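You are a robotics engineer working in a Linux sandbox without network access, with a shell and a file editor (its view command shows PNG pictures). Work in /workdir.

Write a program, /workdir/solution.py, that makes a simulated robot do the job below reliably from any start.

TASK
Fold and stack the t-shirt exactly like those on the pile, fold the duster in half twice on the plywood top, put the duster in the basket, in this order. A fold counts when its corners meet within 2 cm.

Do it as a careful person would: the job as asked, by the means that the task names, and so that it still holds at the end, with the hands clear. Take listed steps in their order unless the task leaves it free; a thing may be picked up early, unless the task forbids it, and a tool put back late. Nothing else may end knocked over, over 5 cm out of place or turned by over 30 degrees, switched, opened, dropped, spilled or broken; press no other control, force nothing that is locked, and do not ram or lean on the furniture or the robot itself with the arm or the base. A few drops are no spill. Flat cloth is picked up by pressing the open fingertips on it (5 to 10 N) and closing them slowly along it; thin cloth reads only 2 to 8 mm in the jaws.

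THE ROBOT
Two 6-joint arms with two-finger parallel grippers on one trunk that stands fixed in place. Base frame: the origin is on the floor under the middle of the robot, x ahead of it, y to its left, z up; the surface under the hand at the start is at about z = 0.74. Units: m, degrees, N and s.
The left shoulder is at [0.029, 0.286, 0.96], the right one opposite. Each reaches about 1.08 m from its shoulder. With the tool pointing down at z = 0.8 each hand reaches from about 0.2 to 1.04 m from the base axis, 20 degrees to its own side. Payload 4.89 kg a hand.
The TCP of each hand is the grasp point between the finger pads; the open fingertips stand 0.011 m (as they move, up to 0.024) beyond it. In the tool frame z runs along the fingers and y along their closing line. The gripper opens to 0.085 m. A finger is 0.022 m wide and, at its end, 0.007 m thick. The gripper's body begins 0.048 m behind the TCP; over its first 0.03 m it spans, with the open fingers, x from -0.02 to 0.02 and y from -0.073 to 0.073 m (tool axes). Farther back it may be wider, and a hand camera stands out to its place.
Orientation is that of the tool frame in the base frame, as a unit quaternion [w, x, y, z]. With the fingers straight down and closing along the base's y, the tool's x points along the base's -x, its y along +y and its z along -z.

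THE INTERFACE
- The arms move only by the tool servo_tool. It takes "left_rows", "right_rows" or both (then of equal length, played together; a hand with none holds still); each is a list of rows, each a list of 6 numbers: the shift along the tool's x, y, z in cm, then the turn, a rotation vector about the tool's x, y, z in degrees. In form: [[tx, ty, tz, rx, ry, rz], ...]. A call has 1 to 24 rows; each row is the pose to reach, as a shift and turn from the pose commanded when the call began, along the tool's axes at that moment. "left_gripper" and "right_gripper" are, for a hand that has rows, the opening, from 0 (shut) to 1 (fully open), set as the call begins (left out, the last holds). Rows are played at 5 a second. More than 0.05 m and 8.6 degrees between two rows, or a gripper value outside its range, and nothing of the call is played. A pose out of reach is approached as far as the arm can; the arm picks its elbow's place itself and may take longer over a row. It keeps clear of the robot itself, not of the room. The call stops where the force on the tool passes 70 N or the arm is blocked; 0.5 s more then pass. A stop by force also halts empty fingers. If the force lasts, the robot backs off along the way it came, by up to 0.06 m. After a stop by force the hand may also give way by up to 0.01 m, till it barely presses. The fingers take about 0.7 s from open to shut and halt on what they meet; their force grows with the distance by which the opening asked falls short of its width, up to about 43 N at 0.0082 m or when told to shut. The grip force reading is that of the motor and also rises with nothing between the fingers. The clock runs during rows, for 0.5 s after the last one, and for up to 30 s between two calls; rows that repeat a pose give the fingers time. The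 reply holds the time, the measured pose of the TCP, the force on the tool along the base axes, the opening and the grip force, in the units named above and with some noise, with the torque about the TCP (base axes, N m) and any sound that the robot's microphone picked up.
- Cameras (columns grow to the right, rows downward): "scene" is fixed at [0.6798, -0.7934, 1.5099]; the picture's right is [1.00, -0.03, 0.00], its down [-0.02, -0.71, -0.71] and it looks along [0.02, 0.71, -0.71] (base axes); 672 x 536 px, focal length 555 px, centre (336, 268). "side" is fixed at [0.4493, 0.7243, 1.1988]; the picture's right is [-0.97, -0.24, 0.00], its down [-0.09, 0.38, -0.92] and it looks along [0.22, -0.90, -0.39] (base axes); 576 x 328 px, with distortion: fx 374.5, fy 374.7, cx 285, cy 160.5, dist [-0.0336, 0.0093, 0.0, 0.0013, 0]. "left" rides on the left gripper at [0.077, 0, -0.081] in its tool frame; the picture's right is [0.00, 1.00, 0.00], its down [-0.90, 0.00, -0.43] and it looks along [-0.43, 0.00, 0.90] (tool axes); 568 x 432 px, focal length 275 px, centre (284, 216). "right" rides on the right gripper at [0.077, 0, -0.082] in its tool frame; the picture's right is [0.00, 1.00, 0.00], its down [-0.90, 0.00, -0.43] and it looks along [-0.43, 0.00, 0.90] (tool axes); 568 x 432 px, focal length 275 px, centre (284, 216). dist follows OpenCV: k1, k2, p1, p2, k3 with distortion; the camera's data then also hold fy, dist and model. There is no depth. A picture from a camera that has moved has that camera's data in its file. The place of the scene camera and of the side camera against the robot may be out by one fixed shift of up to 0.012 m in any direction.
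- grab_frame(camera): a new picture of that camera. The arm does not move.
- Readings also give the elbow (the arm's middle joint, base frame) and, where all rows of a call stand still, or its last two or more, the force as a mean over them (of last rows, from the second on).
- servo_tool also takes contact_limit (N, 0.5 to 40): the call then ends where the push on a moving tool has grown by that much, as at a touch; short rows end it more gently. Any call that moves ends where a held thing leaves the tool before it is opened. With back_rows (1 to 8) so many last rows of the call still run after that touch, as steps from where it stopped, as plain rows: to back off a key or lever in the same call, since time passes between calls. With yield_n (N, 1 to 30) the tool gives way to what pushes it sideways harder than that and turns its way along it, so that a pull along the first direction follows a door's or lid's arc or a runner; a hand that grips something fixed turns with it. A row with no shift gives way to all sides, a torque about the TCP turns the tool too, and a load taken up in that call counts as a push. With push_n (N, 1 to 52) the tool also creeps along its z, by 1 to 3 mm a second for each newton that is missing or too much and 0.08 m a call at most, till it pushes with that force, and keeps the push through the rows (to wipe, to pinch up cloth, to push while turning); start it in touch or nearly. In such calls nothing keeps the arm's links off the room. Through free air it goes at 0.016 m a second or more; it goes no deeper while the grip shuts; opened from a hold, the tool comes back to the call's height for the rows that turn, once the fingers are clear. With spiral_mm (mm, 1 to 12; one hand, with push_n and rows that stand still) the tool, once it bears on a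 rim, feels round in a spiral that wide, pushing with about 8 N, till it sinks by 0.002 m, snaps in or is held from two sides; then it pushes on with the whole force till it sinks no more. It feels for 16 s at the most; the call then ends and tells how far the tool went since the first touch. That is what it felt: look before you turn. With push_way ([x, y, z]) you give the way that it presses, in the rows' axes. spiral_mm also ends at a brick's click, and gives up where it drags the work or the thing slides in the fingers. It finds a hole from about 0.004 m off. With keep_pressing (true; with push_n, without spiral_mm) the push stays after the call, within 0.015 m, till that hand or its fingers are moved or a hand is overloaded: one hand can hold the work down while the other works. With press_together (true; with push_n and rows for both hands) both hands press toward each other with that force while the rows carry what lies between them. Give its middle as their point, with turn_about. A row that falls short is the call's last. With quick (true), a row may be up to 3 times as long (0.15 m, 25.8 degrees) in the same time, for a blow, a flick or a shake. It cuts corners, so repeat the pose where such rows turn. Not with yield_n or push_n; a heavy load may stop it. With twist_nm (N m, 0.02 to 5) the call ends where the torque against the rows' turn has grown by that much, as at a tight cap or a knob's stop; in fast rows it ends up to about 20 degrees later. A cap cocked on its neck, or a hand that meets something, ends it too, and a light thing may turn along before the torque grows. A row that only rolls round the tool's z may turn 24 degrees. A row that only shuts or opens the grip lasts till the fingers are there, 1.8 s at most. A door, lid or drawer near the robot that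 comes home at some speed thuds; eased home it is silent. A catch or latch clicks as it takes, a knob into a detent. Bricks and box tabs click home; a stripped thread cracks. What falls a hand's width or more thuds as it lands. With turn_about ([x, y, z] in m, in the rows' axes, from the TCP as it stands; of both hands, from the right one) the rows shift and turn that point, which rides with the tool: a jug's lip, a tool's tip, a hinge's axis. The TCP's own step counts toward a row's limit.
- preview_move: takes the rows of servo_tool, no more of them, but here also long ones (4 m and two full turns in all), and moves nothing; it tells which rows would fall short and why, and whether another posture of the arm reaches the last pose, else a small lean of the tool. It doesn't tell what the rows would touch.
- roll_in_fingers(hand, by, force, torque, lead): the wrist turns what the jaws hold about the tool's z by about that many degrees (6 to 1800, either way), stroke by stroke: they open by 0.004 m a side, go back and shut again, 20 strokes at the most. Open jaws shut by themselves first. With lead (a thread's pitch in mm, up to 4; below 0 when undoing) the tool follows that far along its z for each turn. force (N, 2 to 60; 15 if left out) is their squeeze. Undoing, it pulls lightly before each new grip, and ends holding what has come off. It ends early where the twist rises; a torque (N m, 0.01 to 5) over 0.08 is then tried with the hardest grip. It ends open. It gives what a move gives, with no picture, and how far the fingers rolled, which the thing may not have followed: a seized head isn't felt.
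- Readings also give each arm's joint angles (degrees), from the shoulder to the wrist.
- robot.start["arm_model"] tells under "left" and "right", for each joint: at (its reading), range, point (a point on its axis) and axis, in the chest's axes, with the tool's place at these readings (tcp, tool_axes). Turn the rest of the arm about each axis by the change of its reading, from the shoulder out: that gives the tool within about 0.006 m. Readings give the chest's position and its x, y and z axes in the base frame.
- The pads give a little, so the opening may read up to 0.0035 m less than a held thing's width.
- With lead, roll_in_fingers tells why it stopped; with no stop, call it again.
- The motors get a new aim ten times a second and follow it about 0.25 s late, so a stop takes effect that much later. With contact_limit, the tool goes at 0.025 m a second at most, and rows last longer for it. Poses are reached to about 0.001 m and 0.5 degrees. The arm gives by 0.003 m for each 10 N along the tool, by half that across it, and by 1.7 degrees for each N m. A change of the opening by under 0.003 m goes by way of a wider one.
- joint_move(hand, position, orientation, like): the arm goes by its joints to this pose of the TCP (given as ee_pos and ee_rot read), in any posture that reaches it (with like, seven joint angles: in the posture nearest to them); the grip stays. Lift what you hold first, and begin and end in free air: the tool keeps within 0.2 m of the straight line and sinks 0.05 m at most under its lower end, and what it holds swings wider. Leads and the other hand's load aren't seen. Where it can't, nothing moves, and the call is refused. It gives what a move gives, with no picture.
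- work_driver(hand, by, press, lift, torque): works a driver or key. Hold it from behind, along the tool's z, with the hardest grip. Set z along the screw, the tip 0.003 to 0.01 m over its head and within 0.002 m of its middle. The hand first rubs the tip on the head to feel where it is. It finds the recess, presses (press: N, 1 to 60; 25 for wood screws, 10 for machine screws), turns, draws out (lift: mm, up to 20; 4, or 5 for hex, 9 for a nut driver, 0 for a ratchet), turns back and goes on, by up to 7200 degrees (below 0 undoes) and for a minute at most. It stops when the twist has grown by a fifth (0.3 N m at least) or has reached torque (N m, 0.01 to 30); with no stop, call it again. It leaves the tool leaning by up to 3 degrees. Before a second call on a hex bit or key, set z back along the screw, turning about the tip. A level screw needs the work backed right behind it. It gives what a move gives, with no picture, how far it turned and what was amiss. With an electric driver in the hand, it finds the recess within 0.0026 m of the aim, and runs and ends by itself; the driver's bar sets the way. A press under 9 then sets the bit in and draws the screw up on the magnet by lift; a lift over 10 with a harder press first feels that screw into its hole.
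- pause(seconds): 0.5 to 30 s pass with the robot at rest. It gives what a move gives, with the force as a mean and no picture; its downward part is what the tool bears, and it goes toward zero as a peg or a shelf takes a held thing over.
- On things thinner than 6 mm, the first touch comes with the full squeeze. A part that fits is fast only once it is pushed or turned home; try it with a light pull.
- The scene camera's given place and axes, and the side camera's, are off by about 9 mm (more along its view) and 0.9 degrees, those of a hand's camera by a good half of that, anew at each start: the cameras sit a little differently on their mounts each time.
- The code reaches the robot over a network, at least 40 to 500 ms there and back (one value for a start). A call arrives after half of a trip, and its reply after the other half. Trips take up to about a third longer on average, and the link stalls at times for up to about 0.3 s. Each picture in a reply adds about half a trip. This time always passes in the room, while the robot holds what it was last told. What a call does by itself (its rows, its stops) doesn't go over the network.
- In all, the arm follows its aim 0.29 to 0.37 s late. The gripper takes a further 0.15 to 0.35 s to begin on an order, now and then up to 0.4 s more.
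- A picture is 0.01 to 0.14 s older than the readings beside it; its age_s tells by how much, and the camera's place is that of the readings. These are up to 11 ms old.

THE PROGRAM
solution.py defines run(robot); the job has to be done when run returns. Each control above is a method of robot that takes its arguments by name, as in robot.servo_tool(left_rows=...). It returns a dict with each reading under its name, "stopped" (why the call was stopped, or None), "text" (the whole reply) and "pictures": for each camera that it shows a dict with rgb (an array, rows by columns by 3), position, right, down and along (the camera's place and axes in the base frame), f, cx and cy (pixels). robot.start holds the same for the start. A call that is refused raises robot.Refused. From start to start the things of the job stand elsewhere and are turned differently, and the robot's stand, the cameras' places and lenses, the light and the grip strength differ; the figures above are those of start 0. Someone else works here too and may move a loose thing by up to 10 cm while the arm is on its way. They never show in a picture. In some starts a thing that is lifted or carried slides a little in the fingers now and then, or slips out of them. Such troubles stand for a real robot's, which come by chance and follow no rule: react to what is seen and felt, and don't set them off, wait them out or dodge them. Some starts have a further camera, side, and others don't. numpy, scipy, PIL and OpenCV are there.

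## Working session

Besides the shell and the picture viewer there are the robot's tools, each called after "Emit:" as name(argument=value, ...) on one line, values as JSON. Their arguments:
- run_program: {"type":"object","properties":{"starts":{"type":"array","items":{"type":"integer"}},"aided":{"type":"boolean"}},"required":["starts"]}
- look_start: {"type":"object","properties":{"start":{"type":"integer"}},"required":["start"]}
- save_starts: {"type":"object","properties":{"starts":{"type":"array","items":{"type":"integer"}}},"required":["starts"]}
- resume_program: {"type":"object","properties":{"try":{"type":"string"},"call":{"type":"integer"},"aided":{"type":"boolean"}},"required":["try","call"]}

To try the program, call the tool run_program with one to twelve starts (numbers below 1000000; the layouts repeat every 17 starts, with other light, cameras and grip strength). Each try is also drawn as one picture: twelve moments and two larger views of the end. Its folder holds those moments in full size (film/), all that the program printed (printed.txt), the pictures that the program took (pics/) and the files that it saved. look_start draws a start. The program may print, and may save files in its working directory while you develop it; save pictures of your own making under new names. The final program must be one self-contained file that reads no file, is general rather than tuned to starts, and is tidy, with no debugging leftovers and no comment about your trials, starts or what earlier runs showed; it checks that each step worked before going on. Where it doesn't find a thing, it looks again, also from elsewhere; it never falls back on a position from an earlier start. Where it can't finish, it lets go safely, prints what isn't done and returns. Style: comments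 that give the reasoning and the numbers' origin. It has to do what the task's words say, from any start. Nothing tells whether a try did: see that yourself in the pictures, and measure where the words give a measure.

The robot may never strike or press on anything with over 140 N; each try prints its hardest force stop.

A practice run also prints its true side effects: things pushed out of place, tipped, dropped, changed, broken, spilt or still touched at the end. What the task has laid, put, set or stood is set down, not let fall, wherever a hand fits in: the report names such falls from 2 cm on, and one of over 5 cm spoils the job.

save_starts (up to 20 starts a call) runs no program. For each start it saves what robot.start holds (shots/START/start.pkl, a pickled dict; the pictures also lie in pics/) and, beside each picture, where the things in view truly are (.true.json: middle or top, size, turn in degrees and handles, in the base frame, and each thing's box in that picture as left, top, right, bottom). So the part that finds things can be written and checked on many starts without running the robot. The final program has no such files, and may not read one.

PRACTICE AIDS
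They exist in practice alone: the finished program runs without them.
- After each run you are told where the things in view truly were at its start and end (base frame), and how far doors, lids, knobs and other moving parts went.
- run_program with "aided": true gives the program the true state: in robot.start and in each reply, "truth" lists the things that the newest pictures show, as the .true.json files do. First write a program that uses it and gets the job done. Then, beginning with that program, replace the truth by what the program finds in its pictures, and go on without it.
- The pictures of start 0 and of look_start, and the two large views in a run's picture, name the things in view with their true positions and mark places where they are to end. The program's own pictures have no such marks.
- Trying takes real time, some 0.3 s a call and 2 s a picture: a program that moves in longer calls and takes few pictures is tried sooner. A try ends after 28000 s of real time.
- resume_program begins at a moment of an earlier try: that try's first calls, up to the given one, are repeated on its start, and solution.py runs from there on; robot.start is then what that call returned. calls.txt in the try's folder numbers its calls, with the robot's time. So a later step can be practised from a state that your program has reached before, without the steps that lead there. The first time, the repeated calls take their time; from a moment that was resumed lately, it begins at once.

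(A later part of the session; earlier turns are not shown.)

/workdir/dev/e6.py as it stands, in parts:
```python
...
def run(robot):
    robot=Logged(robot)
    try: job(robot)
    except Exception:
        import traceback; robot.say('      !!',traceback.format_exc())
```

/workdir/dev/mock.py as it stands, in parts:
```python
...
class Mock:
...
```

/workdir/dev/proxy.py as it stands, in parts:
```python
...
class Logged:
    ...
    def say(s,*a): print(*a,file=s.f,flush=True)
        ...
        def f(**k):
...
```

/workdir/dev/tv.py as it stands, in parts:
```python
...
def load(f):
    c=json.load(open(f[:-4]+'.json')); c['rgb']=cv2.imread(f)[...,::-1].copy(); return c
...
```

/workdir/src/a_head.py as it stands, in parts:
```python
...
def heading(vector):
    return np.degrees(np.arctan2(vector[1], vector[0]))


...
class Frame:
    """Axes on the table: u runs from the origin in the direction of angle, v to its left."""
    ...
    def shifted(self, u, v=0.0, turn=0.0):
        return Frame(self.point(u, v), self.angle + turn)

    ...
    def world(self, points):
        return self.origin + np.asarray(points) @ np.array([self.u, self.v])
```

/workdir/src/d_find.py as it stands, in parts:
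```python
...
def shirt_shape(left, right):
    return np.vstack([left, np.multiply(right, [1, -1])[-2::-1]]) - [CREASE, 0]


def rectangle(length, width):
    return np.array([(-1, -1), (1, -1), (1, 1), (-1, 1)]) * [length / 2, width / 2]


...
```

View /workdir/tmp/m.png

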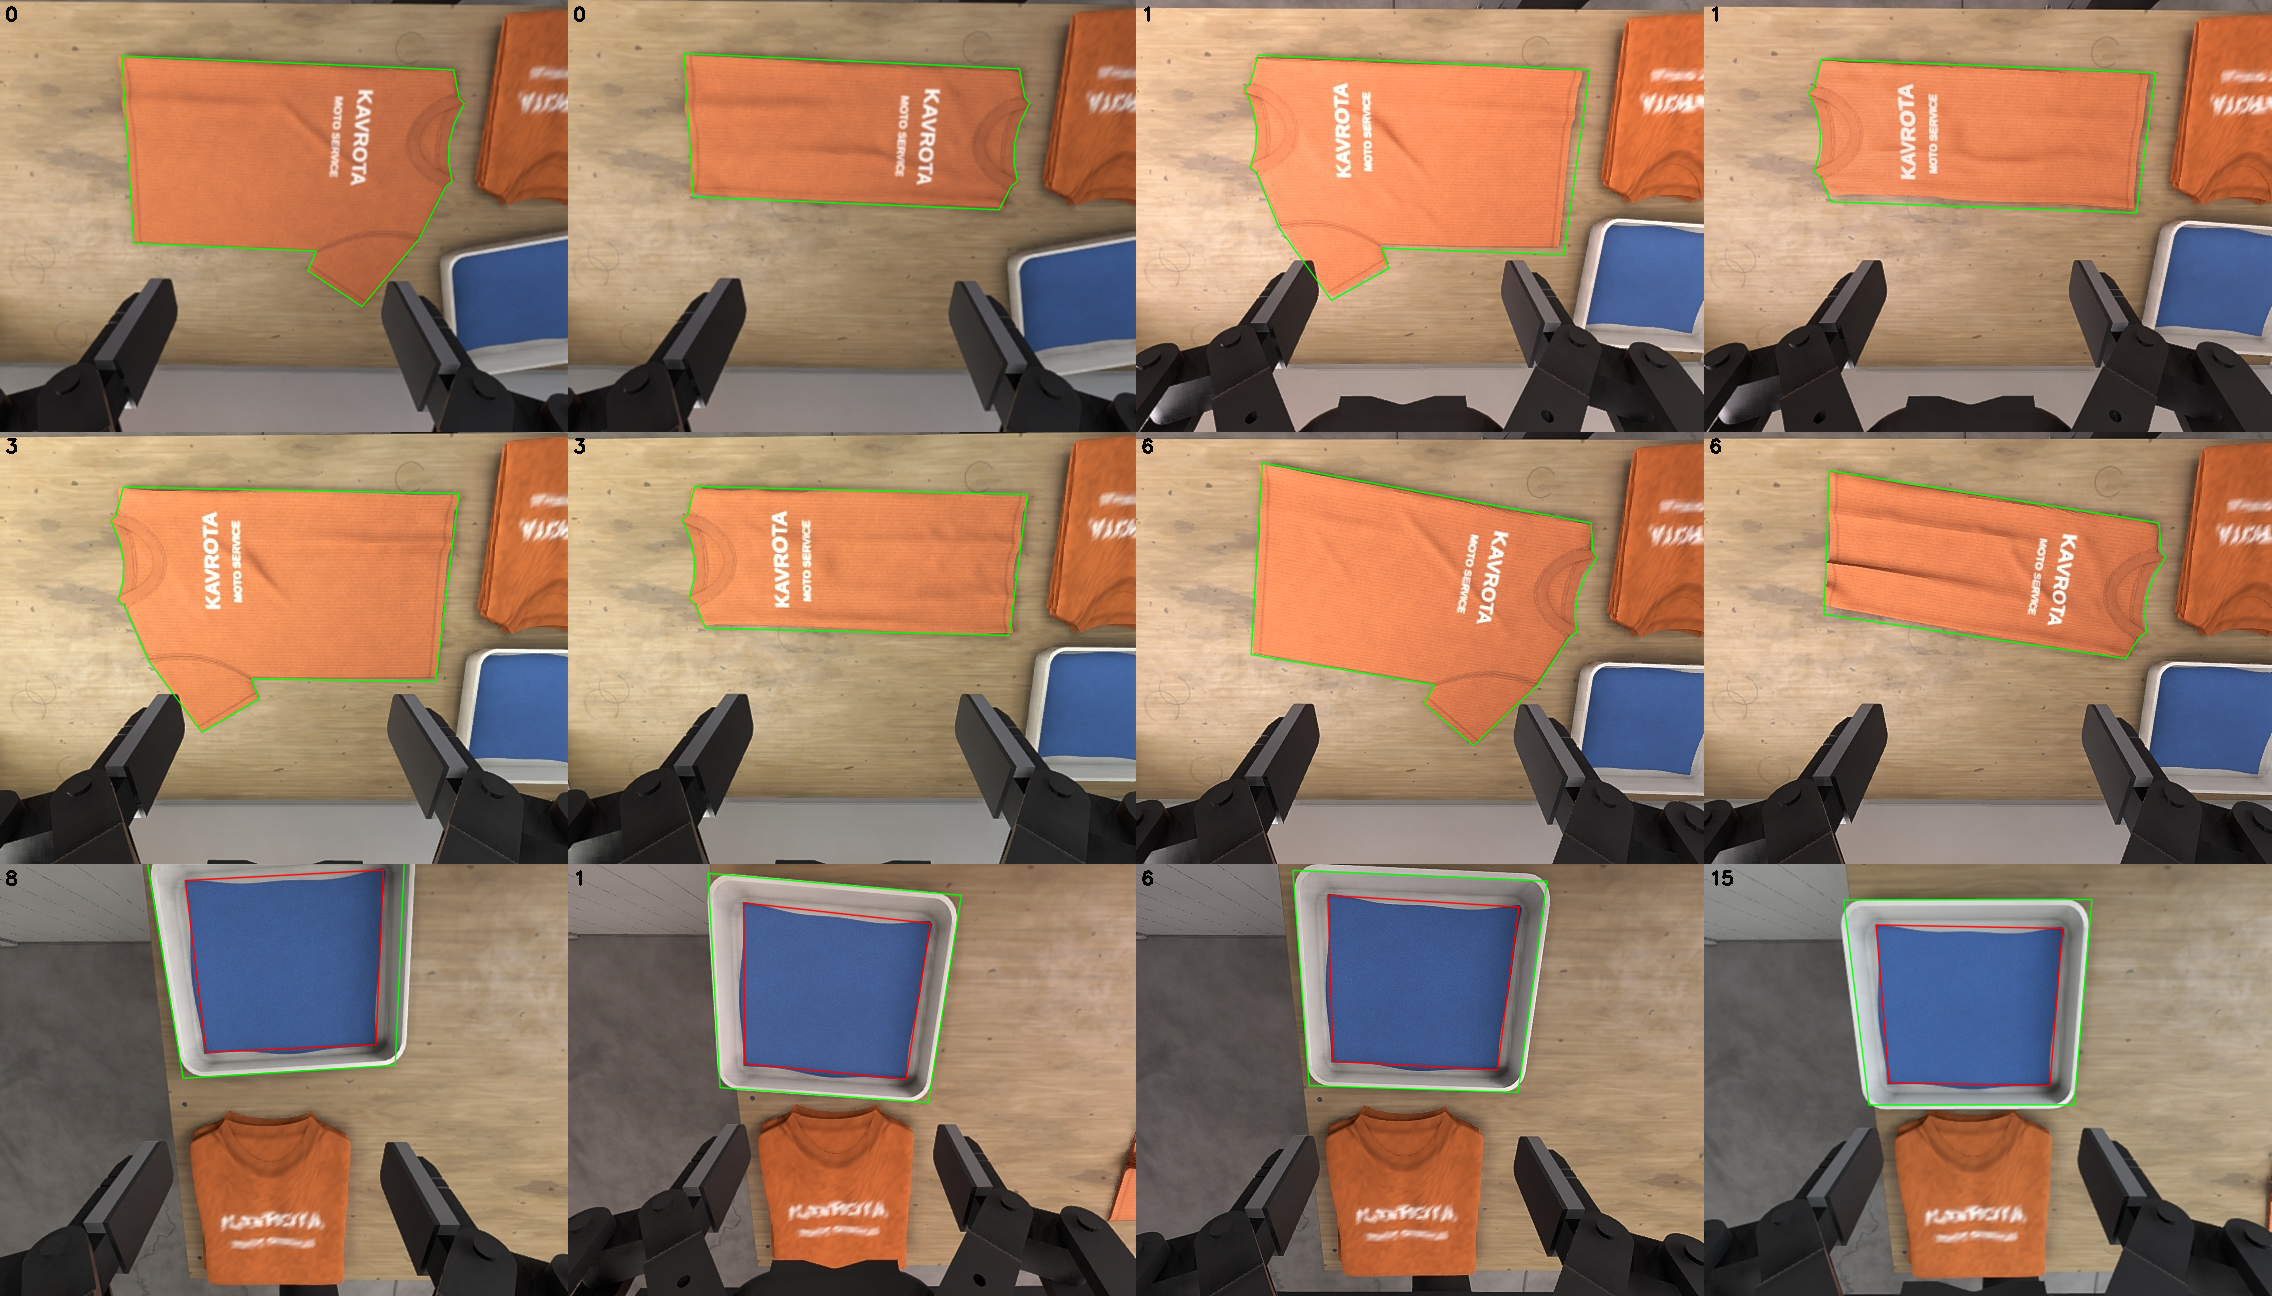

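```bash
cd /workdir && cat > dev/m7.py <<'EOF'
"""whole program through the mock: python3 dev/m7.py start [dx dy dangle]"""
import os,sys,json,glob; sys.path.insert(0,'/workdir/dev'); from mock import *
exec(''.join(open(f).read() for f in sorted(glob.glob('/workdir/src/[a-z]_*.py')))+open('/workdir/dev/proxy.py').read())
n=int(sys.argv[1]); os.makedirs(f'/workdir/tmp/mock_start{n}',exist_ok=True); os.chdir(f'/workdir/tmp/mock_start{n}')
find_mount=lambda *a:np.zeros(6)
T={t['name']:t for c in('scene',) for t in json.load(open(f'/workdir/shots/{n}/pics/000_{c}.true.json'))['things']}
SH={0:((0.595,-0.477),96.9),1:((0.589,-0.448),-90.5),2:((0.605,-0.483),80.5),3:((0.592,-0.436),-91.2),4:((0.598,-0.443),-101),5:((0.605,-0.48),96.3),6:((0.593,-0.48),84.8),7:((0.599,-0.482),98.3),8:((0.6,-0.478),90.7),9:((0.603,-0.438),-90.1),15:((0.593,-0.446),-81.5),16:((0.581,-0.431),-81.1)}
d=[float(a) for a in sys.argv[2:5]] or [0,0,0]
k=Frame(T['wash basket']['top'][:2],T['wash basket']['yaw']+90)
W=dict(shirt=(Frame(np.add(SH[n][0],d[:2]),SH[n][1]+d[2]),FLAT_SHIRT,0.003),duster=(k,rectangle(0.254,0.29),0.006))
O=(235,130,80); B=(60,100,190); PILE=Frame((0.25,0.091),0)
def paint(m):
    return [(PILE.world(FOLDED_SHIRT),0.04,O),(k.world(BASKET),RIM,(200,200,200))]+[(f.world(s),z,c) for (f,s,z),c in((W['shirt'],O),(W['duster'],B))]
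m=Mock(n,paint)
def after(name,fn):
    old=getattr(Job,name)
    def new(self,seen):
        log.say('      ==',name); old(self,seen); fn(self)
    setattr(Job,name,new)
def line(j):
    l,r=j.arms.at['left'][:2],j.arms.at['right'][:2]; return Frame((l+r)/2,heading(l-r)-90)
def near(j):
    up=W['shirt'][0].u[1]>0; f=line(j).shifted(SIDE-0.015,turn=90 if up else -90)
    W['shirt']=(f,shirt_shape(*((FOLDED_SIDE,OPEN_SIDE) if up else (OPEN_SIDE,FOLDED_SIDE))),0.003)
after('fold_near_side',near)
after('fold_far_side',lambda j:W.update(shirt=(W['shirt'][0],STRIP,0.003)))
after('draw_nearer',lambda j:W.update(shirt=(Frame(line(j).origin,W['shirt'][0].angle).shifted(-0.3*np.sign(W['shirt'][0].u[1])),STRIP,0.003)))
after('stack',lambda j:W.update(shirt=(PILE,FOLDED_SHIRT,0.055)))
after('fold_once',lambda j:W.update(duster=(line(j).shifted(0.06),rectangle(0.127,0.29),0.006)))
after('fold_again',lambda j:W.update(duster=(line(j).shifted(0.07),rectangle(0.145,0.127),0.006)))
after('carry_to_basket',lambda j:W.update(duster=(line(j).shifted(0.07),rectangle(0.145,0.127),0.012)))
m.held=lambda h:0.005
log=Logged(m); run(log); print('time',round(m.t),'calls',m.n)
os.system(r"grep -B1 '!!' log.txt | grep -v '^--' | sed -E 's/ F\[[^]]*\]//g; s/(\.[0-9]{3})[0-9]+/\1/g; s/\.0,/,/g; s/ o0\.[0-9]+//g' | cut -c1-190")
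EOF
for s in 0 1; do python3 dev/m7.py $s; done
```

```text
#46 [5s t=91.0] stack/pick_up/go | l [0.38, -0.437, 0.856] | r [0.561, -0.447, 0.855]
      !! arms: -0.020 w1-upper [64, 68, 0, 28, 102, 101, 60.0] [-17, 21, 0, 108, 113, 94, -13.0]
#48 [5s t=92.7] pick_up/pinch/go | l [0.382, -0.437, 0.777] | r [0.561, -0.447, 0.778]
      !! arms: 0.024 w1-upper [63, 73, 0, 27, 105, 97, 59.0] [-17, 28, 0, 111, 124, 94, -13.0]
#52 [5s t=99.7] stack/pick_up/go | l [0.374, -0.356, 1.173] | r [0.57, -0.367, 1.175]
      !! arms: -0.058 w1-upper [66, 47, 0, 27, 88, 116, 60.0] [-9, 11, 0, 71, 66, 91, -5.0]
#53 [6s t=104.2] new/stack/go | l [0.632, 0.18, 1.176] | r [0.632, -0.005, 1.175]
      !! arms: -0.046 w1-upper [10, 16, 0, 67, 83, 89, -80.0] [20, 23, 0, 60, 89, 75, 110.0]
Done: fold and stack the t-shirt
Done: fold the duster twice
Done: put the duster in the basket
time 208 calls 78
#61 [6s t=120.0] stack/pick_up/go | l [0.561, -0.309, 0.856] | r [0.389, -0.303, 0.856]
      !! arms: 0.024 w1-w3 [46, 66, 0, 28, 93, 89, -136.0] [-3, -7, 0, 144, 139, 90, -1.0]
#67 [7s t=128.7] stack/pick_up/go | l [-0.063, 0.336, 0.878] | r [0.382, -0.383, 1.176]
      !! arms: -0.028 w1-w2 [-170, 112, 0, 164, 273, -170, 175.0] [-18, -28, 0, 106, 80, 89, -16.0]
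      !! range left: [-170.  112.    0.  164.  273. -170.  175.] [-170, 112, 0, 164, 273, -170, 175.0] [-18, -28, 0, 106, 80, 89, -16.0]
      !! short left: 1.212 at [ 0.55 -0.39  1.17] [-170, 112, 0, 164, 273, -170, 175.0] [-18, -28, 0, 106, 80, 89, -16.0]
      !! low left: w2 z0.802 at [0.08 0.55] [-170, 112, 0, 164, 273, -170, 175.0] [-18, -28, 0, 106, 80, 89, -16.0]
#68 [7s t=134.0] step/put_back/go | l [-0.043, 0.332, 0.913] | r [0.387, -0.326, 1.176]
      !! short left: 0.866 at [ 0.37 -0.31  0.54] [-170, 112, 0, 164, -66, -170, 175.0] [-7, -25, 0, 105, 82, 90, -5.0]
      !! range left: [-170.  112.    0.  164.  -66. -170.  175.] [-170, 112, 0, 164, -66, -170, 175.0] [-7, -25, 0, 105, 82, 90, -5.0]
      !! low left: w2 z0.802 at [0.08 0.55] [-170, 112, 0, 164, -66, -170, 175.0] [-7, -25, 0, 105, 82, 90, -5.0]
#69 [7s t=135.3] put_back/let_go/go | l [-0.043, 0.332, 0.913] | r [0.387, -0.326, 1.176]
      !! short left: 0.866 at [ 0.37 -0.31  0.54] [-170, 112, 0, 164, -66, -170, 175.0] [-7, -25, 0, 105, 82, 90, -5.0]
      !! range left: [-170.  112.    0.  164.  -66. -170.  175.] [-170, 112, 0, 164, -66, -170, 175.0] [-7, -25, 0, 105, 82, 90, -5.0]
      !! low left: w2 z0.802 at [0.08 0.55] [-170, 112, 0, 164, -66, -170, 175.0] [-7, -25, 0, 105, 82, 90, -5.0]
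#70 [7s t=136.4] put_back/let_go/go | l [-0.043, 0.332, 0.913] | r [0.387, -0.326, 1.176]
      !! short left: 0.866 at [ 0.37 -0.31  0.54] [-170, 112, 0, 164, -66, -170, 175.0] [-7, -25, 0, 105, 82, 90, -5.0]
      !! range left: [-170.  112.    0.  164.  -66. -170.  175.] [-170, 112, 0, 164, -66, -170, 175.0] [-7, -25, 0, 105, 82, 90, -5.0]
      !! low left: w2 z0.802 at [0.08 0.55] [-170, 112, 0, 164, -66, -170, 175.0] [-7, -25, 0, 105, 82, 90, -5.0]
stack the shirt: an arm fell short of its aim
Stopped: an arm fell short of its aim. Not done: fold and stack the t-shirt; fold the duster twice; put the duster in the basket
time 136 calls 52
```

```bash
cd /workdir && cat dev/e5_good_shirt.py | head -90; grep -n 'def ' dev/lib1.py; sed -n 40,75p runs/011_start0/log.txt | cut -c1-220
```

```text
HALF=0.137
def shirt_truth(b):
    C=np.array(b.truth['orange t-shirt']['corners'])[:,:2]
    i=min(range(4),key=lambda i:abs(np.linalg.norm(C[i]-C[(i+1)%4])-0.498))
    a,c=C[i],C[(i+1)%4]; hem=(a+c)/2; t=(c-a)/np.linalg.norm(c-a); u=np.array([-t[1],t[0]])
    if u@(C.mean(0)-hem)<0: u=-u
    return hem+0.35*u,u
def heading(v): return np.degrees(np.arctan2(v[1],v[0]))
def seq(L): return {h:[l[h] for l in L] for h in L[0]}
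def snap(b,*c):
    if not DRY: b.pic(*c)
def look(b):
    b.go(right=pose((0.58,-0.45),0.48,0,(-15,0)),left=pose((0.5,0.1),0.45,0,(-12,0)),grip={'left':0.085,'right':0.085},tag='look',step=0.045)
    snap(b,'right'); b.tell('orange t-shirt')
def ridge(c,a,collar,off,spread=0):
    u=unit(a); n=unit(a-90); e=(0.298,0.325) if collar>0 else (0.325,0.298)
    return {'left':c+off*n+(e[0]+spread/2)*u,'right':c+off*n-(e[1]+spread/2)*u}
def fold_under(b,c0,a0,c1,a1,collar,side,lift,path,P):
    Q=ridge(c0,a0,collar,side*HALF)
    b.pinch(steps=P['steps'],left=reach('left',pose(Q['left'],0,a0),-unit(a0)),right=pose(Q['right'],0,a0-180))
    def at(f,inward,h,t=0):
        a=a0+(a1-a0)*f; Q=ridge(c0+(c1-c0)*f,a,collar,side*(HALF-inward),P['spread']*min(1,h/0.1+(t>0))); tv=-side*t*unit(a-90)
        return dict(left=reach('left',pose(Q['left'],h,a,tv),-unit(a)),right=pose(Q['right'],h,a-180,tv))
    b.go(step=0.035,tag='lift',**seq([at(*l) for l in lift]))
    b.go(step=0.03,tag='lay',**seq([at(1,i,h,P['tilt']*(k+1)/len(path)) for k,(i,h) in enumerate(path)]))
    b.release(HANDS)
def pair(c,phi,h,w,vee=(0,0),lean=(0,0),yaws=(-180,-180)):
    """left hand at c+w*unit(phi), right opposite; both lean inward; the jaws close across the line between them"""
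    t=unit(phi); l=pose(c+w*t,h,phi+yaws[0],np.array(lean)-vee[0]*t); d=l[:2]-BASE['left']
    return dict(left=reach('left',l,d/np.linalg.norm(d)),right=pose(c-w*t,h,phi+yaws[1],np.array(lean)+vee[1]*t))
def unpinch(b,hands,width,force=3):
    if DRY: return b.release(hands)
    b.servo(push_n=force,**{h+'_rows':[[0]*6]*3 for h in hands}); b.log('press')
    b.servo(**{h+'_rows':[[0,0,0,0,0,0]]*2 for h in hands},**{h+'_gripper':width/0.085 for h in hands}); b.log('spread')
    b.sync(hands); b.go(step=0.035,tag='up',**{h:[b.at[h]+[0,0,0.04,0,0,0],reach(h,b.at[h]+[0,0,0.12,0,0,0],unit(20))] for h in hands})
def shirt(b,P):
    c0,u=shirt_truth(b); collar=1 if u[1]>0 else -1; a0=heading(u*collar)
    if collar>0: c1,a1=np.array([0.475,-0.43]),a0+np.clip(80-a0,-P['rot'],P['rot'])
    else: c1,a1=np.array([0.47,-0.46]),a0+np.clip(88-a0,-10,10)
    fold_under(b,c0,a0,c1,a1,collar,-1,[(0,0.005,0.04),(0.3,0.1,0.2),(0.7,0.22,0.30),(1,0.29,0.26)],[(0.14,0.12),(0.015,0.012)],P)
    look(b)
    fold_under(b,c1,a1,c1,a1,collar,1,[(0,0.008,0.04),(0,0.06,0.13),(0,0.15,0.21),(0,0.245,0.243)],[(0.12,0.105),(0.012,0.014)],P)
    look(b)
    u=unit(a1); v=P['v']; w=v+P['sp3']/2
    if collar>0:
        phi=a1+90; Y=(-180,-180); V=(0,P['lean'])
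        b.pinch(steps=P['steps'],width=0.045,least=0.0045,**pair(c1,phi,0,v,V,yaws=Y))
        L=[pair(c1,phi,0.03,w,V,yaws=Y),pair(c1+0.02*u,phi,0.2,w,V,yaws=Y),pair(c1+0.06*u,phi,0.40,w,V,yaws=Y)]
    else:
        phi=a1-90; Y=(-180,0); e=c1+0.315*u; V=(0,0)
        b.go(tag='to',**pair(e,phi,0.2,0.11,yaws=Y))
        b.pinch(steps=P['steps'],**pair(e,phi,0,0.105,yaws=Y))
        d=np.array([0,0.135])
        b.go(step=0.03,tag='drag',**seq([pair(e+0.15*d,phi,0.04,0.108,yaws=Y),pair(e+0.6*d,phi,0.07,0.108,yaws=Y),pair(e+d,phi,0.055,0.108,yaws=Y)]))
        b.release(HANDS,0.04); look(b)
        c1=c1+d-0.012*u
        b.go(tag='to',**pair(c1,phi,0.15,v,yaws=Y))
        b.pinch(steps=P['steps'],width=0.045,least=0.0045,**pair(c1,phi,0,v,V,yaws=Y))
        L=[pair(c1,phi,0.03,w,V,yaws=Y),pair(c1+0.03*u,phi,0.2,w,V,yaws=Y),pair(c1+0.09*u,phi,0.41,w,V,yaws=Y)]
    b.go(step=0.04,tag='lift',**seq(L))
    snap(b,'side','scene')
    V=P['vee']
    b.go(step=0.035,turn=6,tag='carry',**seq([pair(np.array([0.58,-0.1]),(phi+90)/2,0.43,w,V,yaws=Y),pair(np.array([0.63,0.093]),90,0.41,w,V,yaws=Y)]))
    snap(b,'side','scene')
    b.go(step=0.03,tag='lay',**seq([pair(np.array([x,0.093]),90,h,w,V,(t,0),yaws=Y) for x,h,t in [(0.62,0.37,0),(0.36,0.125,0),(0.27,0.062,0)]]))
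    b.release(HANDS,0.035)
    look(b); snap(b,'left','side')
def duster(b,P):
    def frame():
        C=np.array(b.truth['duster']['corners'])[:,:2]; c=C.mean(0)
        e=max([C[1]-C[0],C[2]-C[1],C[3]-C[2],C[0]-C[3]],key=lambda v:v[0]/np.linalg.norm(v))
        return c,heading(e)
    def dlook(c):
        b.go(right=pose(c+[0.02,0],0.22,0,(-15,0)),left=pose((0.55,0.15),0.3,0,(-12,0)),grip={'left':0.085,'right':0.085},tag='look',step=0.045)
        snap(b,'right'); b.tell('duster')
    def both(c,a,h,w,turn=0,lean=(0,0)): return dict(left=reach('left',pose(c+w*unit(a+90),h,a+turn,lean-10*unit(a+90)*(turn!=0)),unit(a)),right=reach('right',pose(c-w*unit(a+90),h,a-turn,lean+10*unit(a+90)*(turn!=0)),unit(a)))
    c,a=frame(); u=unit(a); T=P['d1turn']; w=0.10 if T==0 else 0.115; e=P['d1e']
    b.go(tag='to',**both(c-e*u,a,0.25,w,T))
    b.pinch(steps=P['dsteps'],base=0.004,width=0.05,tries=3,**both(c-e*u,a,0,w,T))
    w+=P['d1spread']
    b.go(tag='lift',step=0.035,**seq([both(c-e*u,a,0.05,w,T),both(c-0.06*u,a,0.2,w,T),both(c-0.08*u,a,0.32,w,T)]))
    snap(b,'scene','side')
    y=-0.25
    b.go(tag='carry',step=0.04,**seq([both(np.array([0.67,y]),0,0.31,w,T),both(np.array([0.65,y]),0,0.225,w,T)]))
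    b.go(tag='lay',step=0.025,**seq([both(np.array([0.46,y]),0,0.05,w,T),both(np.array([0.40,y]),0,0.008,w,T)]))
    unpinch(b,HANDS,0.055); dlook(np.array([0.51,y]))
    c,a=frame()
    if DRY: c,a=np.array([0.51,y]),0
    if c[1]>-0.1: return
    u=unit(a); w=0.115
7:def quatR(q): return Rot.from_quat([q[1],q[2],q[3],q[0]])
9:def unit(deg): return np.array([np.cos(np.radians(deg)),np.sin(np.radians(deg))])
10:def pose(xy,h,yaw=0,lean=(0,0)): return np.array([xy[0],xy[1],h,yaw,lean[0],lean[1]],float)
11:def tcp(p):
15:def stretch(h,p):
21:def reach(h,p,way,limit=0.795):
27:def to_pose(pos,R,yaw0):
34:    def __init__(s,robot):
39:    def pos(s,h): return np.array(s.last[h+'_ee_pos'])
40:    def rot(s,h): return quatR(s.last[h+'_ee_rot'])
41:    def say(s,*a): print(*a,file=s.f,flush=True)
42:    def log(s,tag=''):
48:    def tell(s,name):
50:    def servo(s,**k):
52:    def play(s,paths,grip=None,tag='',**k):
67:    def go(s,step=0.04,turn=7.5,grip=None,hold=0,ease=True,tag='',opts={},**goals):
79:    def sync(s,hands):
81:    def pic(s,*cs):
86:    def pinch(s,width=0.04,steps=(0.5,0),force=7,base=0,tries=2,least=0.0015,**spots):
104:    def release(s,hands,width=0.03,back=(0,0)):
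106:        def up(h,z):
#45 [2031s t=123.3] over | l [0.74, 0.183, 0.774] e[3, -2, -5] F[-0.5, -0.4, 0.2] o0.0502 | r [0.777, -0.052, 0.779] e[0, -2, 0] F[-0.4, 0.4, -0.1] o0.0499
#46 [2038s t=126.3] press | l [0.741, 0.183, 0.767] e[4, -2, -5] F[-1.14, 0.65, 8.3] o0.0502 | r [0.778, -0.05, 0.767] e[1, 0, -5] F[-0.35, -0.7, 7.82] o0.0504
#47 [2045s t=128.8] close | l [0.741, 0.183, 0.771] e[4, -2, -2] F[-0.93, -1.09, 8.83] o0.0241 | r [0.778, -0.05, 0.77] e[1, -1, -2] F[-0.88, 1.35, 7.84] o0.0229
#48 [2064s t=135.2] close | l [0.741, 0.182, 0.771] e[3, -3, -2] F[1.11, -3.31, 7.75] o0.0029 | r [0.777, -0.049, 0.771] e[1, 0, -2] F[-0.84, 3.39, 7.85] o0.0033
#49 [2077s t=138.3] lift | l [0.74, 0.187, 1.08] e[4, -3, -3] F[0.7, -4.4, -0.2] o0.0025 | r [0.777, -0.056, 1.082] e[0, -2, -1] F[-0.3, 3.2, 0.8] o0.0029
#52 [2095s t=143.0] carry | l [0.65, -0.128, 0.988] e[0, -1, 0] F[-0.2, -6.3, -0.3] o0.0025 | r [0.65, -0.374, 0.987] e[0, -1, -1] F[0.3, 6.3, -0.1] o0.0029
#53 [2109s t=147.1] lay | l [0.403, -0.13, 0.773] e[3, -3, 2] F[-0.4, -3.5, 1.2] o0.003 | r [0.401, -0.374, 0.77] e[1, -1, -2] F[0.1, 4.0, 1.2] o0.0031
#54 [2116s t=148.8] press | l [0.403, -0.13, 0.772] e[3, -3, 0] F[0.49, -3.21, 2.37] o0.003 | r [0.4, -0.374, 0.768] e[0, -1, -3] F[0.23, 3.46, 1.98] o0.0029
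#55 [2123s t=151.6] spread | l [0.403, -0.128, 0.769] e[3, -2, -3] F[0.04, -0.64, 0.81] o0.055 | r [0.4, -0.374, 0.768] e[0, -1, -3] F[0.02, 0.49, 0.46] o0.0559
#56 [2125s t=153.6] up | l [0.398, -0.126, 0.894] e[-2, 0, 2] F[0.5, 0.3, -0.3] o0.055 | r [0.402, -0.372, 0.892] e[2, 1, 1] F[-0.7, 0.0, -0.7] o0.0559
#57 [2128s t=157.5] look | l [0.555, 0.15, 1.062] e[0, 0, -2] F[0.6, 0.0, 0.2] o0.0851 | r [0.537, -0.25, 0.981] e[1, 0, -2] F[0.0, 0.8, -0.3] o0.0852
   truth duster [0.474, -0.254, 0.743] [[0.37, -0.126, 0.741], [0.39, -0.391, 0.741], [0.598, -0.399, 0.741], [0.592, -0.112, 0.742]] 0.764
#59 [2133s t=162.1] to | l [0.492, -0.138, 0.964] e[0, 0, 0] F[-0.1, 0.5, 0.0] o0.0851 | r [0.485, -0.376, 0.963] e[2, 0, 0] F[0.5, 0.2, 0.3] o0.0852
#60 [2135s t=164.6] over | l [0.492, -0.138, 0.775] e[-1, 0, -1] F[0.0, 0.1, 1.0] o0.0448 | r [0.485, -0.378, 0.775] e[2, -2, -1] F[-0.7, -0.1, 0.5] o0.0452
#61 [2139s t=166.5] press | l [0.492, -0.14, 0.764] e[0, -2, -4] F[-0.33, 1.14, 6.24] o0.0454 | r [0.486, -0.378, 0.764] e[3, -1, -4] F[-1.21, -0.99, 6.67] o0.0457
#62 [2146s t=168.6] close | l [0.491, -0.141, 0.767] e[-1, -3, -2] F[-1.62, -0.99, 8.23] o0.0232 | r [0.485, -0.377, 0.767] e[2, -1, -1] F[-1.08, 0.14, 8.04] o0.0203
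#63 [2173s t=174.9] close | l [0.492, -0.141, 0.767] e[-1, -3, -1] F[-1.8, -1.15, 6.38] o0.0023 | r [0.486, -0.377, 0.767] e[3, -1, -1] F[-1.49, 0.48, 8.1] o0.0028
#64 [2185s t=177.5] lift | l [0.612, -0.143, 0.88] e[-1, -3, -2] F[-0.6, -3.3, -0.9] o0.0023 | r [0.605, -0.386, 0.881] e[3, -2, -1] F[-0.1, 3.3, 0.1] o0.0024
#65 [2199s t=180.6] lay | l [0.488, -0.136, 0.774] e[1, -2, -1] F[0.2, -1.0, 0.3] o0.0023 | r [0.48, -0.38, 0.774] e[2, -2, -1] F[0.4, 2.1, 0.2] o0.0028
#66 [2208s t=182.8] open | l [0.488, -0.136, 0.774] e[1, -1, -1] F[0.03, -0.58, -0.05] o0.0255 | r [0.48, -0.38, 0.773] e[2, -2, -2] F[0.09, 0.44, 0.56] o0.0247
#67 [2214s t=184.9] up | l [0.487, -0.136, 0.893] e[0, -1, -3] F[0.5, -0.8, 0.2] o0.0255 | r [0.479, -0.379, 0.897] e[1, 0, 1] F[0.3, -0.3, -0.1] o0.0247
#68 [2219s t=188.8] look | l [0.555, 0.148, 1.062] e[0, -2, -2] F[-0.1, 0.0, -0.4] o0.0855 | r [0.576, -0.261, 0.981] e[2, -2, -2] F[-0.2, -1.3, 0.4] o0.0852
   truth duster [0.524, -0.255, 0.744] [[0.458, -0.389, 0.744], [0.576, -0.399, 0.742], [0.586, -0.121, 0.741], [0.466, -0.11, 0.749]] 0.764
#70 [2225s t=192.1] over | l [0.555, 0.148, 1.062] e[0, -2, -2] F[-0.3, -0.1, 0.1] o0.0855 | r [0.509, -0.255, 0.775] e[3, -2, 1] F[0.6, -0.7, 0.3] o0.05
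#71 [2232s t=194.0] press | l [0.554, 0.148, 1.062] e[-1, -2, -2] F[-0.35, 0.06, -0.16] o0.0855 | r [0.51, -0.255, 0.762] e[3, -2, -5] F[-1.2, 0.01, 5.86] o0.0502
#72 [2241s t=196.8] close | l [0.554, 0.148, 1.062] e[0, -2, -2] F[-0.04, 0.03, 0.11] o0.0855 | r [0.51, -0.254, 0.766] e[4, -1, -1] F[0.9, 0.39, 6.85] o0.0246
#73 [2251s t=199.4] close | l [0.554, 0.148, 1.062] e[0, -2, -2] F[0.36, 0.21, -0.28] o0.0855 | r [0.51, -0.255, 0.766] e[3, -2, -1] F[0.76, -0.51, 6.46] o0.0021
      !! again ['right']
#74 [2260s t=201.8] off | l [0.555, 0.148, 1.062] e[0, -2, -2] F[-0.8, 0.0, -0.6] o0.0855 | r [0.51, -0.256, 0.787] e[3, -2, 0] F[-0.1, 0.0, 0.0] o0.0506
#75 [2263s t=204.0] over | l [0.555, 0.148, 1.062] e[0, -2, -2] F[0.9, -0.9, 0.0] o0.0855 | r [0.51, -0.255, 0.773] e[4, -2, -1] F[0.0, -0.1, -0.8] o0.0604
#76 [2269s t=205.9] press | l [0.554, 0.148, 1.062] e[-1, -2, -2] F[-0.02, -0.16, -0.01] o0.0855 | r [0.511, -0.255, 0.76] e[4, -2, -7] F[-1.96, -0.14, 7.47] o0.0613
#77 [2283s t=208.2] close | l [0.554, 0.148, 1.062] e[-1, -2, -2] F[0.1, 0.11, 0.14] o0.0855 | r [0.512, -0.255, 0.764] e[5, -2, -3] F[0.73, -0.41, 10.8] o0.0411
#78 [2295s t=210.5] close | l [0.554, 0.148, 1.062] e[0, -2, -2] F[-0.2, -0.06, 0.07] o0.0855 | r [0.511, -0.255, 0.766] e[5, -1, -1] F[0.79, 1.34, 8.89] o0.0199
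#79 [2326s t=216.8] close | l [0.554, 0.148, 1.062] e[-1, -2, -2] F[0.11, 0.02, 0.13] o0.0855 | r [0.511, -0.255, 0.766] e[4, -1, -1] F[-0.45, -0.56, 8.92] o0.0035
#80 [2346s t=219.5] lift | l [0.554, 0.148, 1.062] e[0, -2, -2] F[0.1, -0.2, -0.2] o0.0855 | r [0.522, -0.122, 0.902] e[4, -4, 1] F[0.3, -0.4, -0.1] o0.0035
#84 [2389s t=224.6] lay | l [0.555, 0.148, 1.062] e[0, -2, -2] F[0.0, -0.1, -0.1] o0.0855 | r [0.509, -0.26, 0.78] e[2, -2, 1] F[0.3, -0.1, -0.1] o0.0035
```

```bash
cd /workdir && sed -n 1,200p dev/lib1.py | cut -c1-200; sed -n 62,100p runs/011_start1/log.txt | cut -c1-220
```

```text
import numpy as np, cv2, time, json
from scipy.spatial.transform import Rotation as Rot
TABLE=0.74
TIP=0.024
HANDS=('left','right')
DRY=False
def quatR(q): return Rot.from_quat([q[1],q[2],q[3],q[0]])
DOWN=quatR([0,0,1,0])
def unit(deg): return np.array([np.cos(np.radians(deg)),np.sin(np.radians(deg))])
def pose(xy,h,yaw=0,lean=(0,0)): return np.array([xy[0],xy[1],h,yaw,lean[0],lean[1]],float)
def tcp(p):
    R=Rot.from_rotvec([p[5],-p[4],0],degrees=True)*Rot.from_euler('z',p[3],degrees=True)*DOWN
    return np.array([p[0],p[1],TABLE+p[2]+(0.06 if DRY and p[2]<0.2 else 0)*(1-p[2]/0.2)])-TIP*R.apply([0,0,1]),R
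BASE={'left':np.array([0.06,0.42]),'right':np.array([0.06,-0.42])}
def stretch(h,p):
    q,R=tcp(p); a=R.apply([0,0,1]); w=q-0.242*a; d=w[:2]-BASE[h]; sg=1 if h=='left' else -1
    ang=np.arctan2(d[1],d[0])+sg*np.arcsin(min(1,0.134/np.linalg.norm(d)))
    rad=np.array([np.cos(ang),np.sin(ang),0]); n=np.array([-np.sin(ang),np.cos(ang),0])
    z5=np.cross(a,n); z5/=np.linalg.norm(z5); w4=w-0.1*z5
    return np.hypot((w4[:2]-BASE[h])@rad[:2],w4[2]-0.96)
def reach(h,p,way,limit=0.795):
    """p with the least further lean along way that brings it within reach"""
    for l in range(0,46):
        q=p+np.r_[0,0,0,0,l*way]
        if stretch(h,q)<limit: break
    return q
def to_pose(pos,R,yaw0):
    a=R.apply([0,0,1]); t=np.degrees(np.arccos(np.clip(-a[2],-1,1))); lean=t*a[:2]/max(1e-9,np.linalg.norm(a[:2]))
    x=(Rot.from_rotvec([lean[1],-lean[0],0],degrees=True).inv()*R*DOWN.inv()).apply([1,0,0])
    yaw=yaw0+(np.degrees(np.arctan2(x[1],x[0]))-yaw0+180)%360-180
    tip=pos+TIP*a
    return pose(tip,tip[2]-TABLE,yaw,lean)
class Bot:
    def __init__(s,robot):
        s.r=robot; s.last=robot.start; s.t0=time.time(); s.f=open('log.txt','w'); s.n=0
        s.cmd={h:(s.pos(h),s.rot(h)) for h in HANDS}
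        s.at={h:pose(s.pos(h),s.pos(h)[2]-TIP-TABLE) for h in HANDS}
        s.truth={t['name']:t for t in robot.start.get('truth',[])}
    def pos(s,h): return np.array(s.last[h+'_ee_pos'])
    def rot(s,h): return quatR(s.last[h+'_ee_rot'])
    def say(s,*a): print(*a,file=s.f,flush=True)
    def log(s,tag=''):
        L=s.last
        s.say(f"#{s.n} [{time.time()-s.t0:.0f}s t={L['t']:.1f}] {tag}",*[f"| {h[0]} {np.round(s.pos(h),3).tolist()} e{np.round(1000*(s.pos(h)-s.cmd[h][0])).astype(int).tolist()} F{L.get(h+'_mean force
        for l in L['text'].split('\n'):
            if not l.startswith(('left_','right_','chest','t:','left joints','right joints')): s.say('      !!',l)
        for t in L.get('truth',[]): s.truth[t['name']]=t
    def tell(s,name):
        t=s.truth[name]; s.say('   truth',name,t['centre'],t['corners'],t['top_z'])
    def servo(s,**k):
        s.last=s.r.servo_tool(**k); s.n+=1; return s.last
    def play(s,paths,grip=None,tag='',**k):
        n=len(next(iter(paths.values()))); m=-(-n//24); size=-(-n//m); short=False
        for i in range(0,n,size):
            a=dict(k)
            for h,p in paths.items():
                p0,R0=s.cmd[h]; inv=R0.inv(); rows=[tcp(q) for q in p[i:i+size]]
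                a[h+'_rows']=[[*map(float,100*inv.apply(q-p0)),*map(float,(inv*R).as_rotvec(degrees=True))] for q,R in rows]
                s.cmd[h]=rows[-1]; s.at[h]=p[i:i+size][-1]
                if grip and h in grip: a[h+'_gripper']=min(1,grip[h]/0.085)
            s.servo(**a); s.log(tag)
            for h in paths:
                if np.linalg.norm(s.pos(h)-s.cmd[h][0])>0.015 and 'push_n' not in k:
                    s.say('      !! off',h,s.last[h+'_joint angles']); s.cmd[h]=(s.pos(h),s.rot(h)); s.at[h]=to_pose(s.pos(h),s.rot(h),s.at[h][3]); short=True
            if short: break
        return s.last
    def go(s,step=0.04,turn=7.5,grip=None,hold=0,ease=True,tag='',opts={},**goals):
        W={h:np.vstack([s.at[h],g]) for h,g in goals.items()}
        seg=np.zeros(len(next(iter(W.values())))-1)
        for w in W.values():
            T=[tcp(p) for p in w]
            d=np.array([np.linalg.norm(T[i+1][0]-T[i][0]) for i in range(len(T)-1)])
            seg=np.maximum(seg,np.maximum(d/step,np.linalg.norm(np.diff(w[:,3:],axis=0),axis=1)/turn))
        c=np.r_[0,np.cumsum(seg+1e-6)]
        n=int(np.ceil(c[-1]+(1 if ease else 0))); wts=np.ones(n)
        if ease and n>2: wts[[0,-1]]=0.5
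        t=np.r_[np.cumsum(wts)/wts.sum(),np.ones(hold)]*c[-1]
        return s.play({h:np.stack([np.interp(t,c,w[:,j]) for j in range(6)],1) for h,w in W.items()},grip,tag,**opts)
    def sync(s,hands):
        for h in hands: s.cmd[h]=(s.pos(h),s.cmd[h][1])
    def pic(s,*cs):
        for c in cs:
            r=s.r.grab_frame(camera=c); s.n+=1
            for t in r.get('truth',[]): s.truth[t['name']]=t
        return r['pictures'][c]
    def pinch(s,width=0.04,steps=(0.5,0),force=7,base=0,tries=2,least=0.0015,**spots):
        s.go(grip={h:width for h in spots},tag='over',**{h:[pose(p,max(0.12,base+0.08) if s.at[h][2]>0.06+base else base+0.03,p[3],p[4:]),pose(p,base+0.010+0.011*np.sin(np.radians(np.hypot(*p[4:]))),p
        if DRY: s.say('      joints',[s.last[h+'_joint angles'] for h in spots]); return
        low={h:pose(p,s.at[h][2]-0.007,p[3],p[4:]) for h,p in spots.items()}
        s.play({h:[low[h]]*4 for h in spots},tag='press',push_n=force)
        for i in range(3):
            if all(s.last[h+'_ft_force'][2]>force-2 for h in spots): break
            s.servo(push_n=force,**{h+'_rows':[[0]*6]*2 for h in spots}); s.log('press more')
        for w in steps:
            s.servo(push_n=force,**{h+'_rows':[[0]*6]*2 for h in spots},**{h+'_gripper':w*width/0.085 for h in spots}); s.log('close')
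        for h in spots:
            z=s.cmd[h][1].apply([0,0,1]); F=-np.dot(s.last[h+'_ft_force'],z)
            s.cmd[h]=(s.cmd[h][0]+z*((s.pos(h)-s.cmd[h][0])@z+0.0003*F),s.cmd[h][1])
        bad={h:p for h,p in spots.items() if s.last[h+'_opening']<least}
        if bad and tries>1:
            s.say('      !! again',list(bad))
            s.go(step=0.02,tag='off',grip={h:width for h in bad},**{h:s.at[h]+[0,0,0.02,0,0,0] for h in bad})
            s.pinch(width+0.01,(0.7,0.35,0),force+2,base,tries-1,least,**bad)
    def release(s,hands,width=0.03,back=(0,0)):
        s.go(grip={h:width for h in hands},step=0.02,tag='open',hold=2,ease=False,**{h:s.at[h] for h in hands})
        def up(h,z):
            p=s.at[h]+[0,0,z,0,0,0]; d=p[:2]-BASE[h]; return reach(h,p,d/np.linalg.norm(d),0.805)
        s.go(step=0.035,tag='up',**{h:[up(h,0.04),up(h,0.12)] for h in hands})
#69 [2045s t=176.7] lay | l [0.401, -0.151, 0.772] e[1, -5, 0] F[0.1, -9.9, 3.5] o0.0029 | r [0.395, -0.353, 0.77] e[-5, 1, -3] F[1.0, 9.8, 0.3] o0.0024
#70 [2049s t=178.1] press | l [0.401, -0.151, 0.772] e[1, -5, 0] F[0.41, -9.54, 3.28] o0.0029 | r [0.395, -0.352, 0.767] e[-5, 2, -5] F[0.68, 9.74, 0.64] o0.0024
#71 [2055s t=181.1] spread | l [0.401, -0.153, 0.773] e[1, -7, 1] F[0.06, -0.73, -0.04] o0.0548 | r [0.395, -0.351, 0.767] e[-5, 3, -5] F[0.0, 0.75, 0.16] o0.0557
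#72 [2057s t=182.9] up | l [0.401, -0.14, 0.889] e[1, 6, -3] F[-0.2, -0.4, 0.5] o0.0548 | r [0.4, -0.359, 0.892] e[0, -5, 0] F[-0.5, 0.0, 0.3] o0.0557
#73 [2059s t=185.7] look | l [0.555, 0.157, 1.059] e[0, 7, -5] F[-0.1, 0.7, 0.0] o0.0849 | r [0.537, -0.253, 0.982] e[1, -3, -1] F[0.7, 0.8, -0.3] o0.0851
   truth duster [0.475, -0.246, 0.742] [[0.361, -0.135, 0.755], [0.379, -0.391, 0.741], [0.619, -0.374, 0.741], [0.577, -0.089, 0.742]] 0.762
#75 [2062s t=189.5] to | l [0.475, -0.122, 0.962] e[-1, 6, -2] F[-0.2, -1.2, -0.3] o0.0849 | r [0.493, -0.37, 0.964] e[0, -4, 0] F[0.3, 0.1, 0.0] o0.0851
#76 [2064s t=191.7] over | l [0.479, -0.124, 0.775] e[3, 5, -1] F[0.0, -0.2, 0.1] o0.0449 | r [0.494, -0.371, 0.778] e[1, -5, 2] F[-0.1, 0.7, -0.4] o0.045
#77 [2067s t=193.3] press | l [0.479, -0.125, 0.764] e[4, 3, -5] F[-0.38, 1.45, 6.02] o0.0455 | r [0.494, -0.369, 0.764] e[1, -3, -4] F[0.14, 0.66, 4.22] o0.0461
#78 [2072s t=195.2] close | l [0.479, -0.125, 0.766] e[4, 3, -2] F[1.45, -0.61, 8.09] o0.0207 | r [0.493, -0.37, 0.767] e[1, -4, -1] F[-0.78, 0.01, 7.75] o0.0219
#79 [2097s t=201.3] close | l [0.479, -0.125, 0.766] e[4, 3, -2] F[0.82, 0.21, 6.69] o0.0029 | r [0.494, -0.37, 0.767] e[1, -3, -1] F[-1.31, 0.29, 6.86] o0.0027
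#80 [2107s t=203.5] lift | l [0.599, -0.112, 0.881] e[4, 5, -1] F[0.0, 0.4, -0.8] o0.0029 | r [0.613, -0.364, 0.878] e[1, -3, -3] F[0.1, -0.7, 0.0] o0.0027
#81 [2124s t=206.3] lay | l [0.463, -0.122, 0.77] e[3, 4, -3] F[0.1, -1.0, 0.1] o0.0029 | r [0.479, -0.374, 0.771] e[1, -4, -2] F[0.1, 0.7, 0.0] o0.0027
#82 [2131s t=208.3] open | l [0.463, -0.122, 0.77] e[3, 4, -3] F[0.23, 0.1, 0.48] o0.0249 | r [0.479, -0.374, 0.771] e[1, -4, -2] F[0.21, 0.27, 0.34] o0.0257
#83 [2138s t=210.1] up | l [0.463, -0.123, 0.89] e[3, 3, -3] F[-0.1, -0.3, 0.0] o0.0249 | r [0.476, -0.373, 0.89] e[-1, -3, -3] F[-0.5, -0.6, 0.1] o0.0257
#84 [2141s t=213.9] look | l [0.557, 0.153, 1.062] e[2, 3, -1] F[-0.5, 0.4, -0.8] o0.0848 | r [0.571, -0.246, 0.979] e[1, -3, -4] F[-0.4, -0.2, 0.3] o0.0851
   truth duster [0.527, -0.245, 0.744] [[0.452, -0.106, 0.741], [0.477, -0.383, 0.755], [0.592, -0.39, 0.741], [0.552, -0.094, 0.753]] 0.76
#86 [2145s t=216.5] over | l [0.557, 0.153, 1.062] e[2, 3, -1] F[1.0, 0.0, 0.4] o0.0848 | r [0.52, -0.247, 0.771] e[2, -3, -3] F[-0.6, -0.3, -0.2] o0.0502
#87 [2153s t=218.8] press | l [0.557, 0.153, 1.062] e[2, 3, -1] F[0.05, 0.13, -0.09] o0.0848 | r [0.52, -0.246, 0.763] e[2, -3, -4] F[-0.74, -0.59, 8.25] o0.0502
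#88 [2161s t=220.8] close | l [0.557, 0.153, 1.062] e[2, 3, -1] F[0.14, -0.16, 0.04] o0.0848 | r [0.521, -0.246, 0.766] e[3, -3, -1] F[0.09, -0.82, 8.43] o0.0237
#89 [2172s t=223.2] close | l [0.557, 0.153, 1.062] e[2, 3, -1] F[-0.01, 0.03, -0.17] o0.0848 | r [0.52, -0.246, 0.766] e[2, -3, -1] F[-0.64, 1.46, 7.09] o0.0045
#90 [2183s t=225.6] lift | l [0.557, 0.153, 1.062] e[2, 3, -1] F[-0.2, 0.7, -0.2] o0.0848 | r [0.528, -0.113, 0.902] e[1, -5, 1] F[-0.7, -0.1, -1.1] o0.0045
#94 [2204s t=229.1] lay | l [0.557, 0.153, 1.062] e[2, 3, -1] F[0.3, 0.6, 0.2] o0.0848 | r [0.518, -0.261, 0.777] e[1, -3, 0] F[0.4, -0.7, -0.3] o0.0045
#95 [2212s t=231.2] open | l [0.557, 0.153, 1.062] e[2, 3, -1] F[-0.26, -0.07, 0.22] o0.0848 | r [0.518, -0.261, 0.776] e[1, -3, 0] F[0.11, 0.03, -0.14] o0.0306
#96 [2217s t=233.0] up | l [0.557, 0.153, 1.062] e[2, 3, -1] F[0.3, 0.7, 0.1] o0.0848 | r [0.519, -0.26, 0.896] e[2, -2, -1] F[-0.1, -0.1, 0.8] o0.0306
#97 [2220s t=235.0] look | l [0.557, 0.154, 1.062] e[2, 4, -1] F[-1.3, -0.2, 0.1] o0.0848 | r [0.552, -0.176, 0.982] e[3, -3, -1] F[-0.8, 0.1, -0.4] o0.0853
   truth duster [0.533, -0.206, 0.751] [[0.454, -0.128, 0.751], [0.473, -0.26, 0.762], [0.595, -0.265, 0.754], [0.593, -0.147, 0.741]] 0.774
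#99 [2224s t=237.6] over | l [0.557, 0.154, 1.062] e[2, 4, -1] F[0.8, -0.2, -0.1] o0.0848 | r [0.533, -0.143, 0.788] e[2, -3, 2] F[0.2, 0.1, -0.1] o0.0653
#100 [2228s t=239.2] press | l [0.557, 0.153, 1.062] e[2, 3, -1] F[-0.16, -0.36, 0.2] o0.0848 | r [0.534, -0.143, 0.772] e[2, -3, -7] F[0.14, -0.07, -0.14] o0.0653
#101 [2234s t=240.4] press more | l [0.557, 0.153, 1.062] e[2, 3, -1] F[0.02, 0.0, 0.17] o0.0848 | r [0.534, -0.143, 0.767] e[2, -3, -12] F[0.06, -0.17, 0.21] o0.0653
#102 [2239s t=241.6] press more | l [0.557, 0.153, 1.062] e[2, 3, -1] F[-0.09, 0.01, -0.03] o0.0848 | r [0.534, -0.143, 0.763] e[2, -3, -16] F[0.46, -0.02, 1.01] o0.0655
#103 [2242s t=242.8] press more | l [0.557, 0.154, 1.062] e[2, 4, -1] F[0.0, 0.24, -0.07] o0.0848 | r [0.534, -0.143, 0.762] e[3, -3, -17] F[-0.07, -0.31, 4.06] o0.0655
#104 [2253s t=244.8] close | l [0.557, 0.153, 1.062] e[2, 3, -1] F[-0.13, -0.14, -0.05] o0.0848 | r [0.535, -0.144, 0.767] e[3, -3, -12] F[0.68, -2.29, 8.44] o0.0322
#105 [2268s t=247.8] close | l [0.557, 0.154, 1.062] e[2, 4, -1] F[0.0, 0.05, 0.04] o0.0848 | r [0.534, -0.143, 0.768] e[3, -3, -11] F[-0.95, -0.27, 7.33] o0.0036
#106 [2284s t=250.4] lift | l [0.452, 0.304, 1.062] e[2, 4, -2] F[0.3, -0.4, -0.5] o0.0848 | r [0.53, -0.203, 0.964] e[1, -3, 1] F[-0.4, -0.2, -0.1] o0.0036
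#110 [2318s t=255.7] carry | l [0.452, 0.304, 1.062] e[2, 4, -2] F[0.1, 0.6, 0.3] o0.0848 | r [0.776, 0.148, 0.782] e[2, -1, 0] F[0.3, -1.3, 0.7] o0.0036
#111 [2325s t=257.1] press | l [0.452, 0.304, 1.062] e[2, 4, -2] F[0.06, 0.01, 0.25] o0.0848 | r [0.776, 0.148, 0.778] e[2, -1, -4] F[0.1, 0.03, 0.26] o0.0036
#112 [2333s t=259.1] spread | l [0.452, 0.304, 1.062] e[2, 4, -2] F[0.12, -0.21, -0.03] o0.0848 | r [0.776, 0.148, 0.778] e[2, -2, -4] F[0.0, -0.03, 0.05] o0.0609
#113 [2338s t=260.9] up | l [0.452, 0.304, 1.062] e[2, 4, -2] F[-0.4, 0.2, -0.7] o0.0848 | r [0.773, 0.149, 0.901] e[1, 0, -1] F[-0.3, -0.1, -1.0] o0.0609
```

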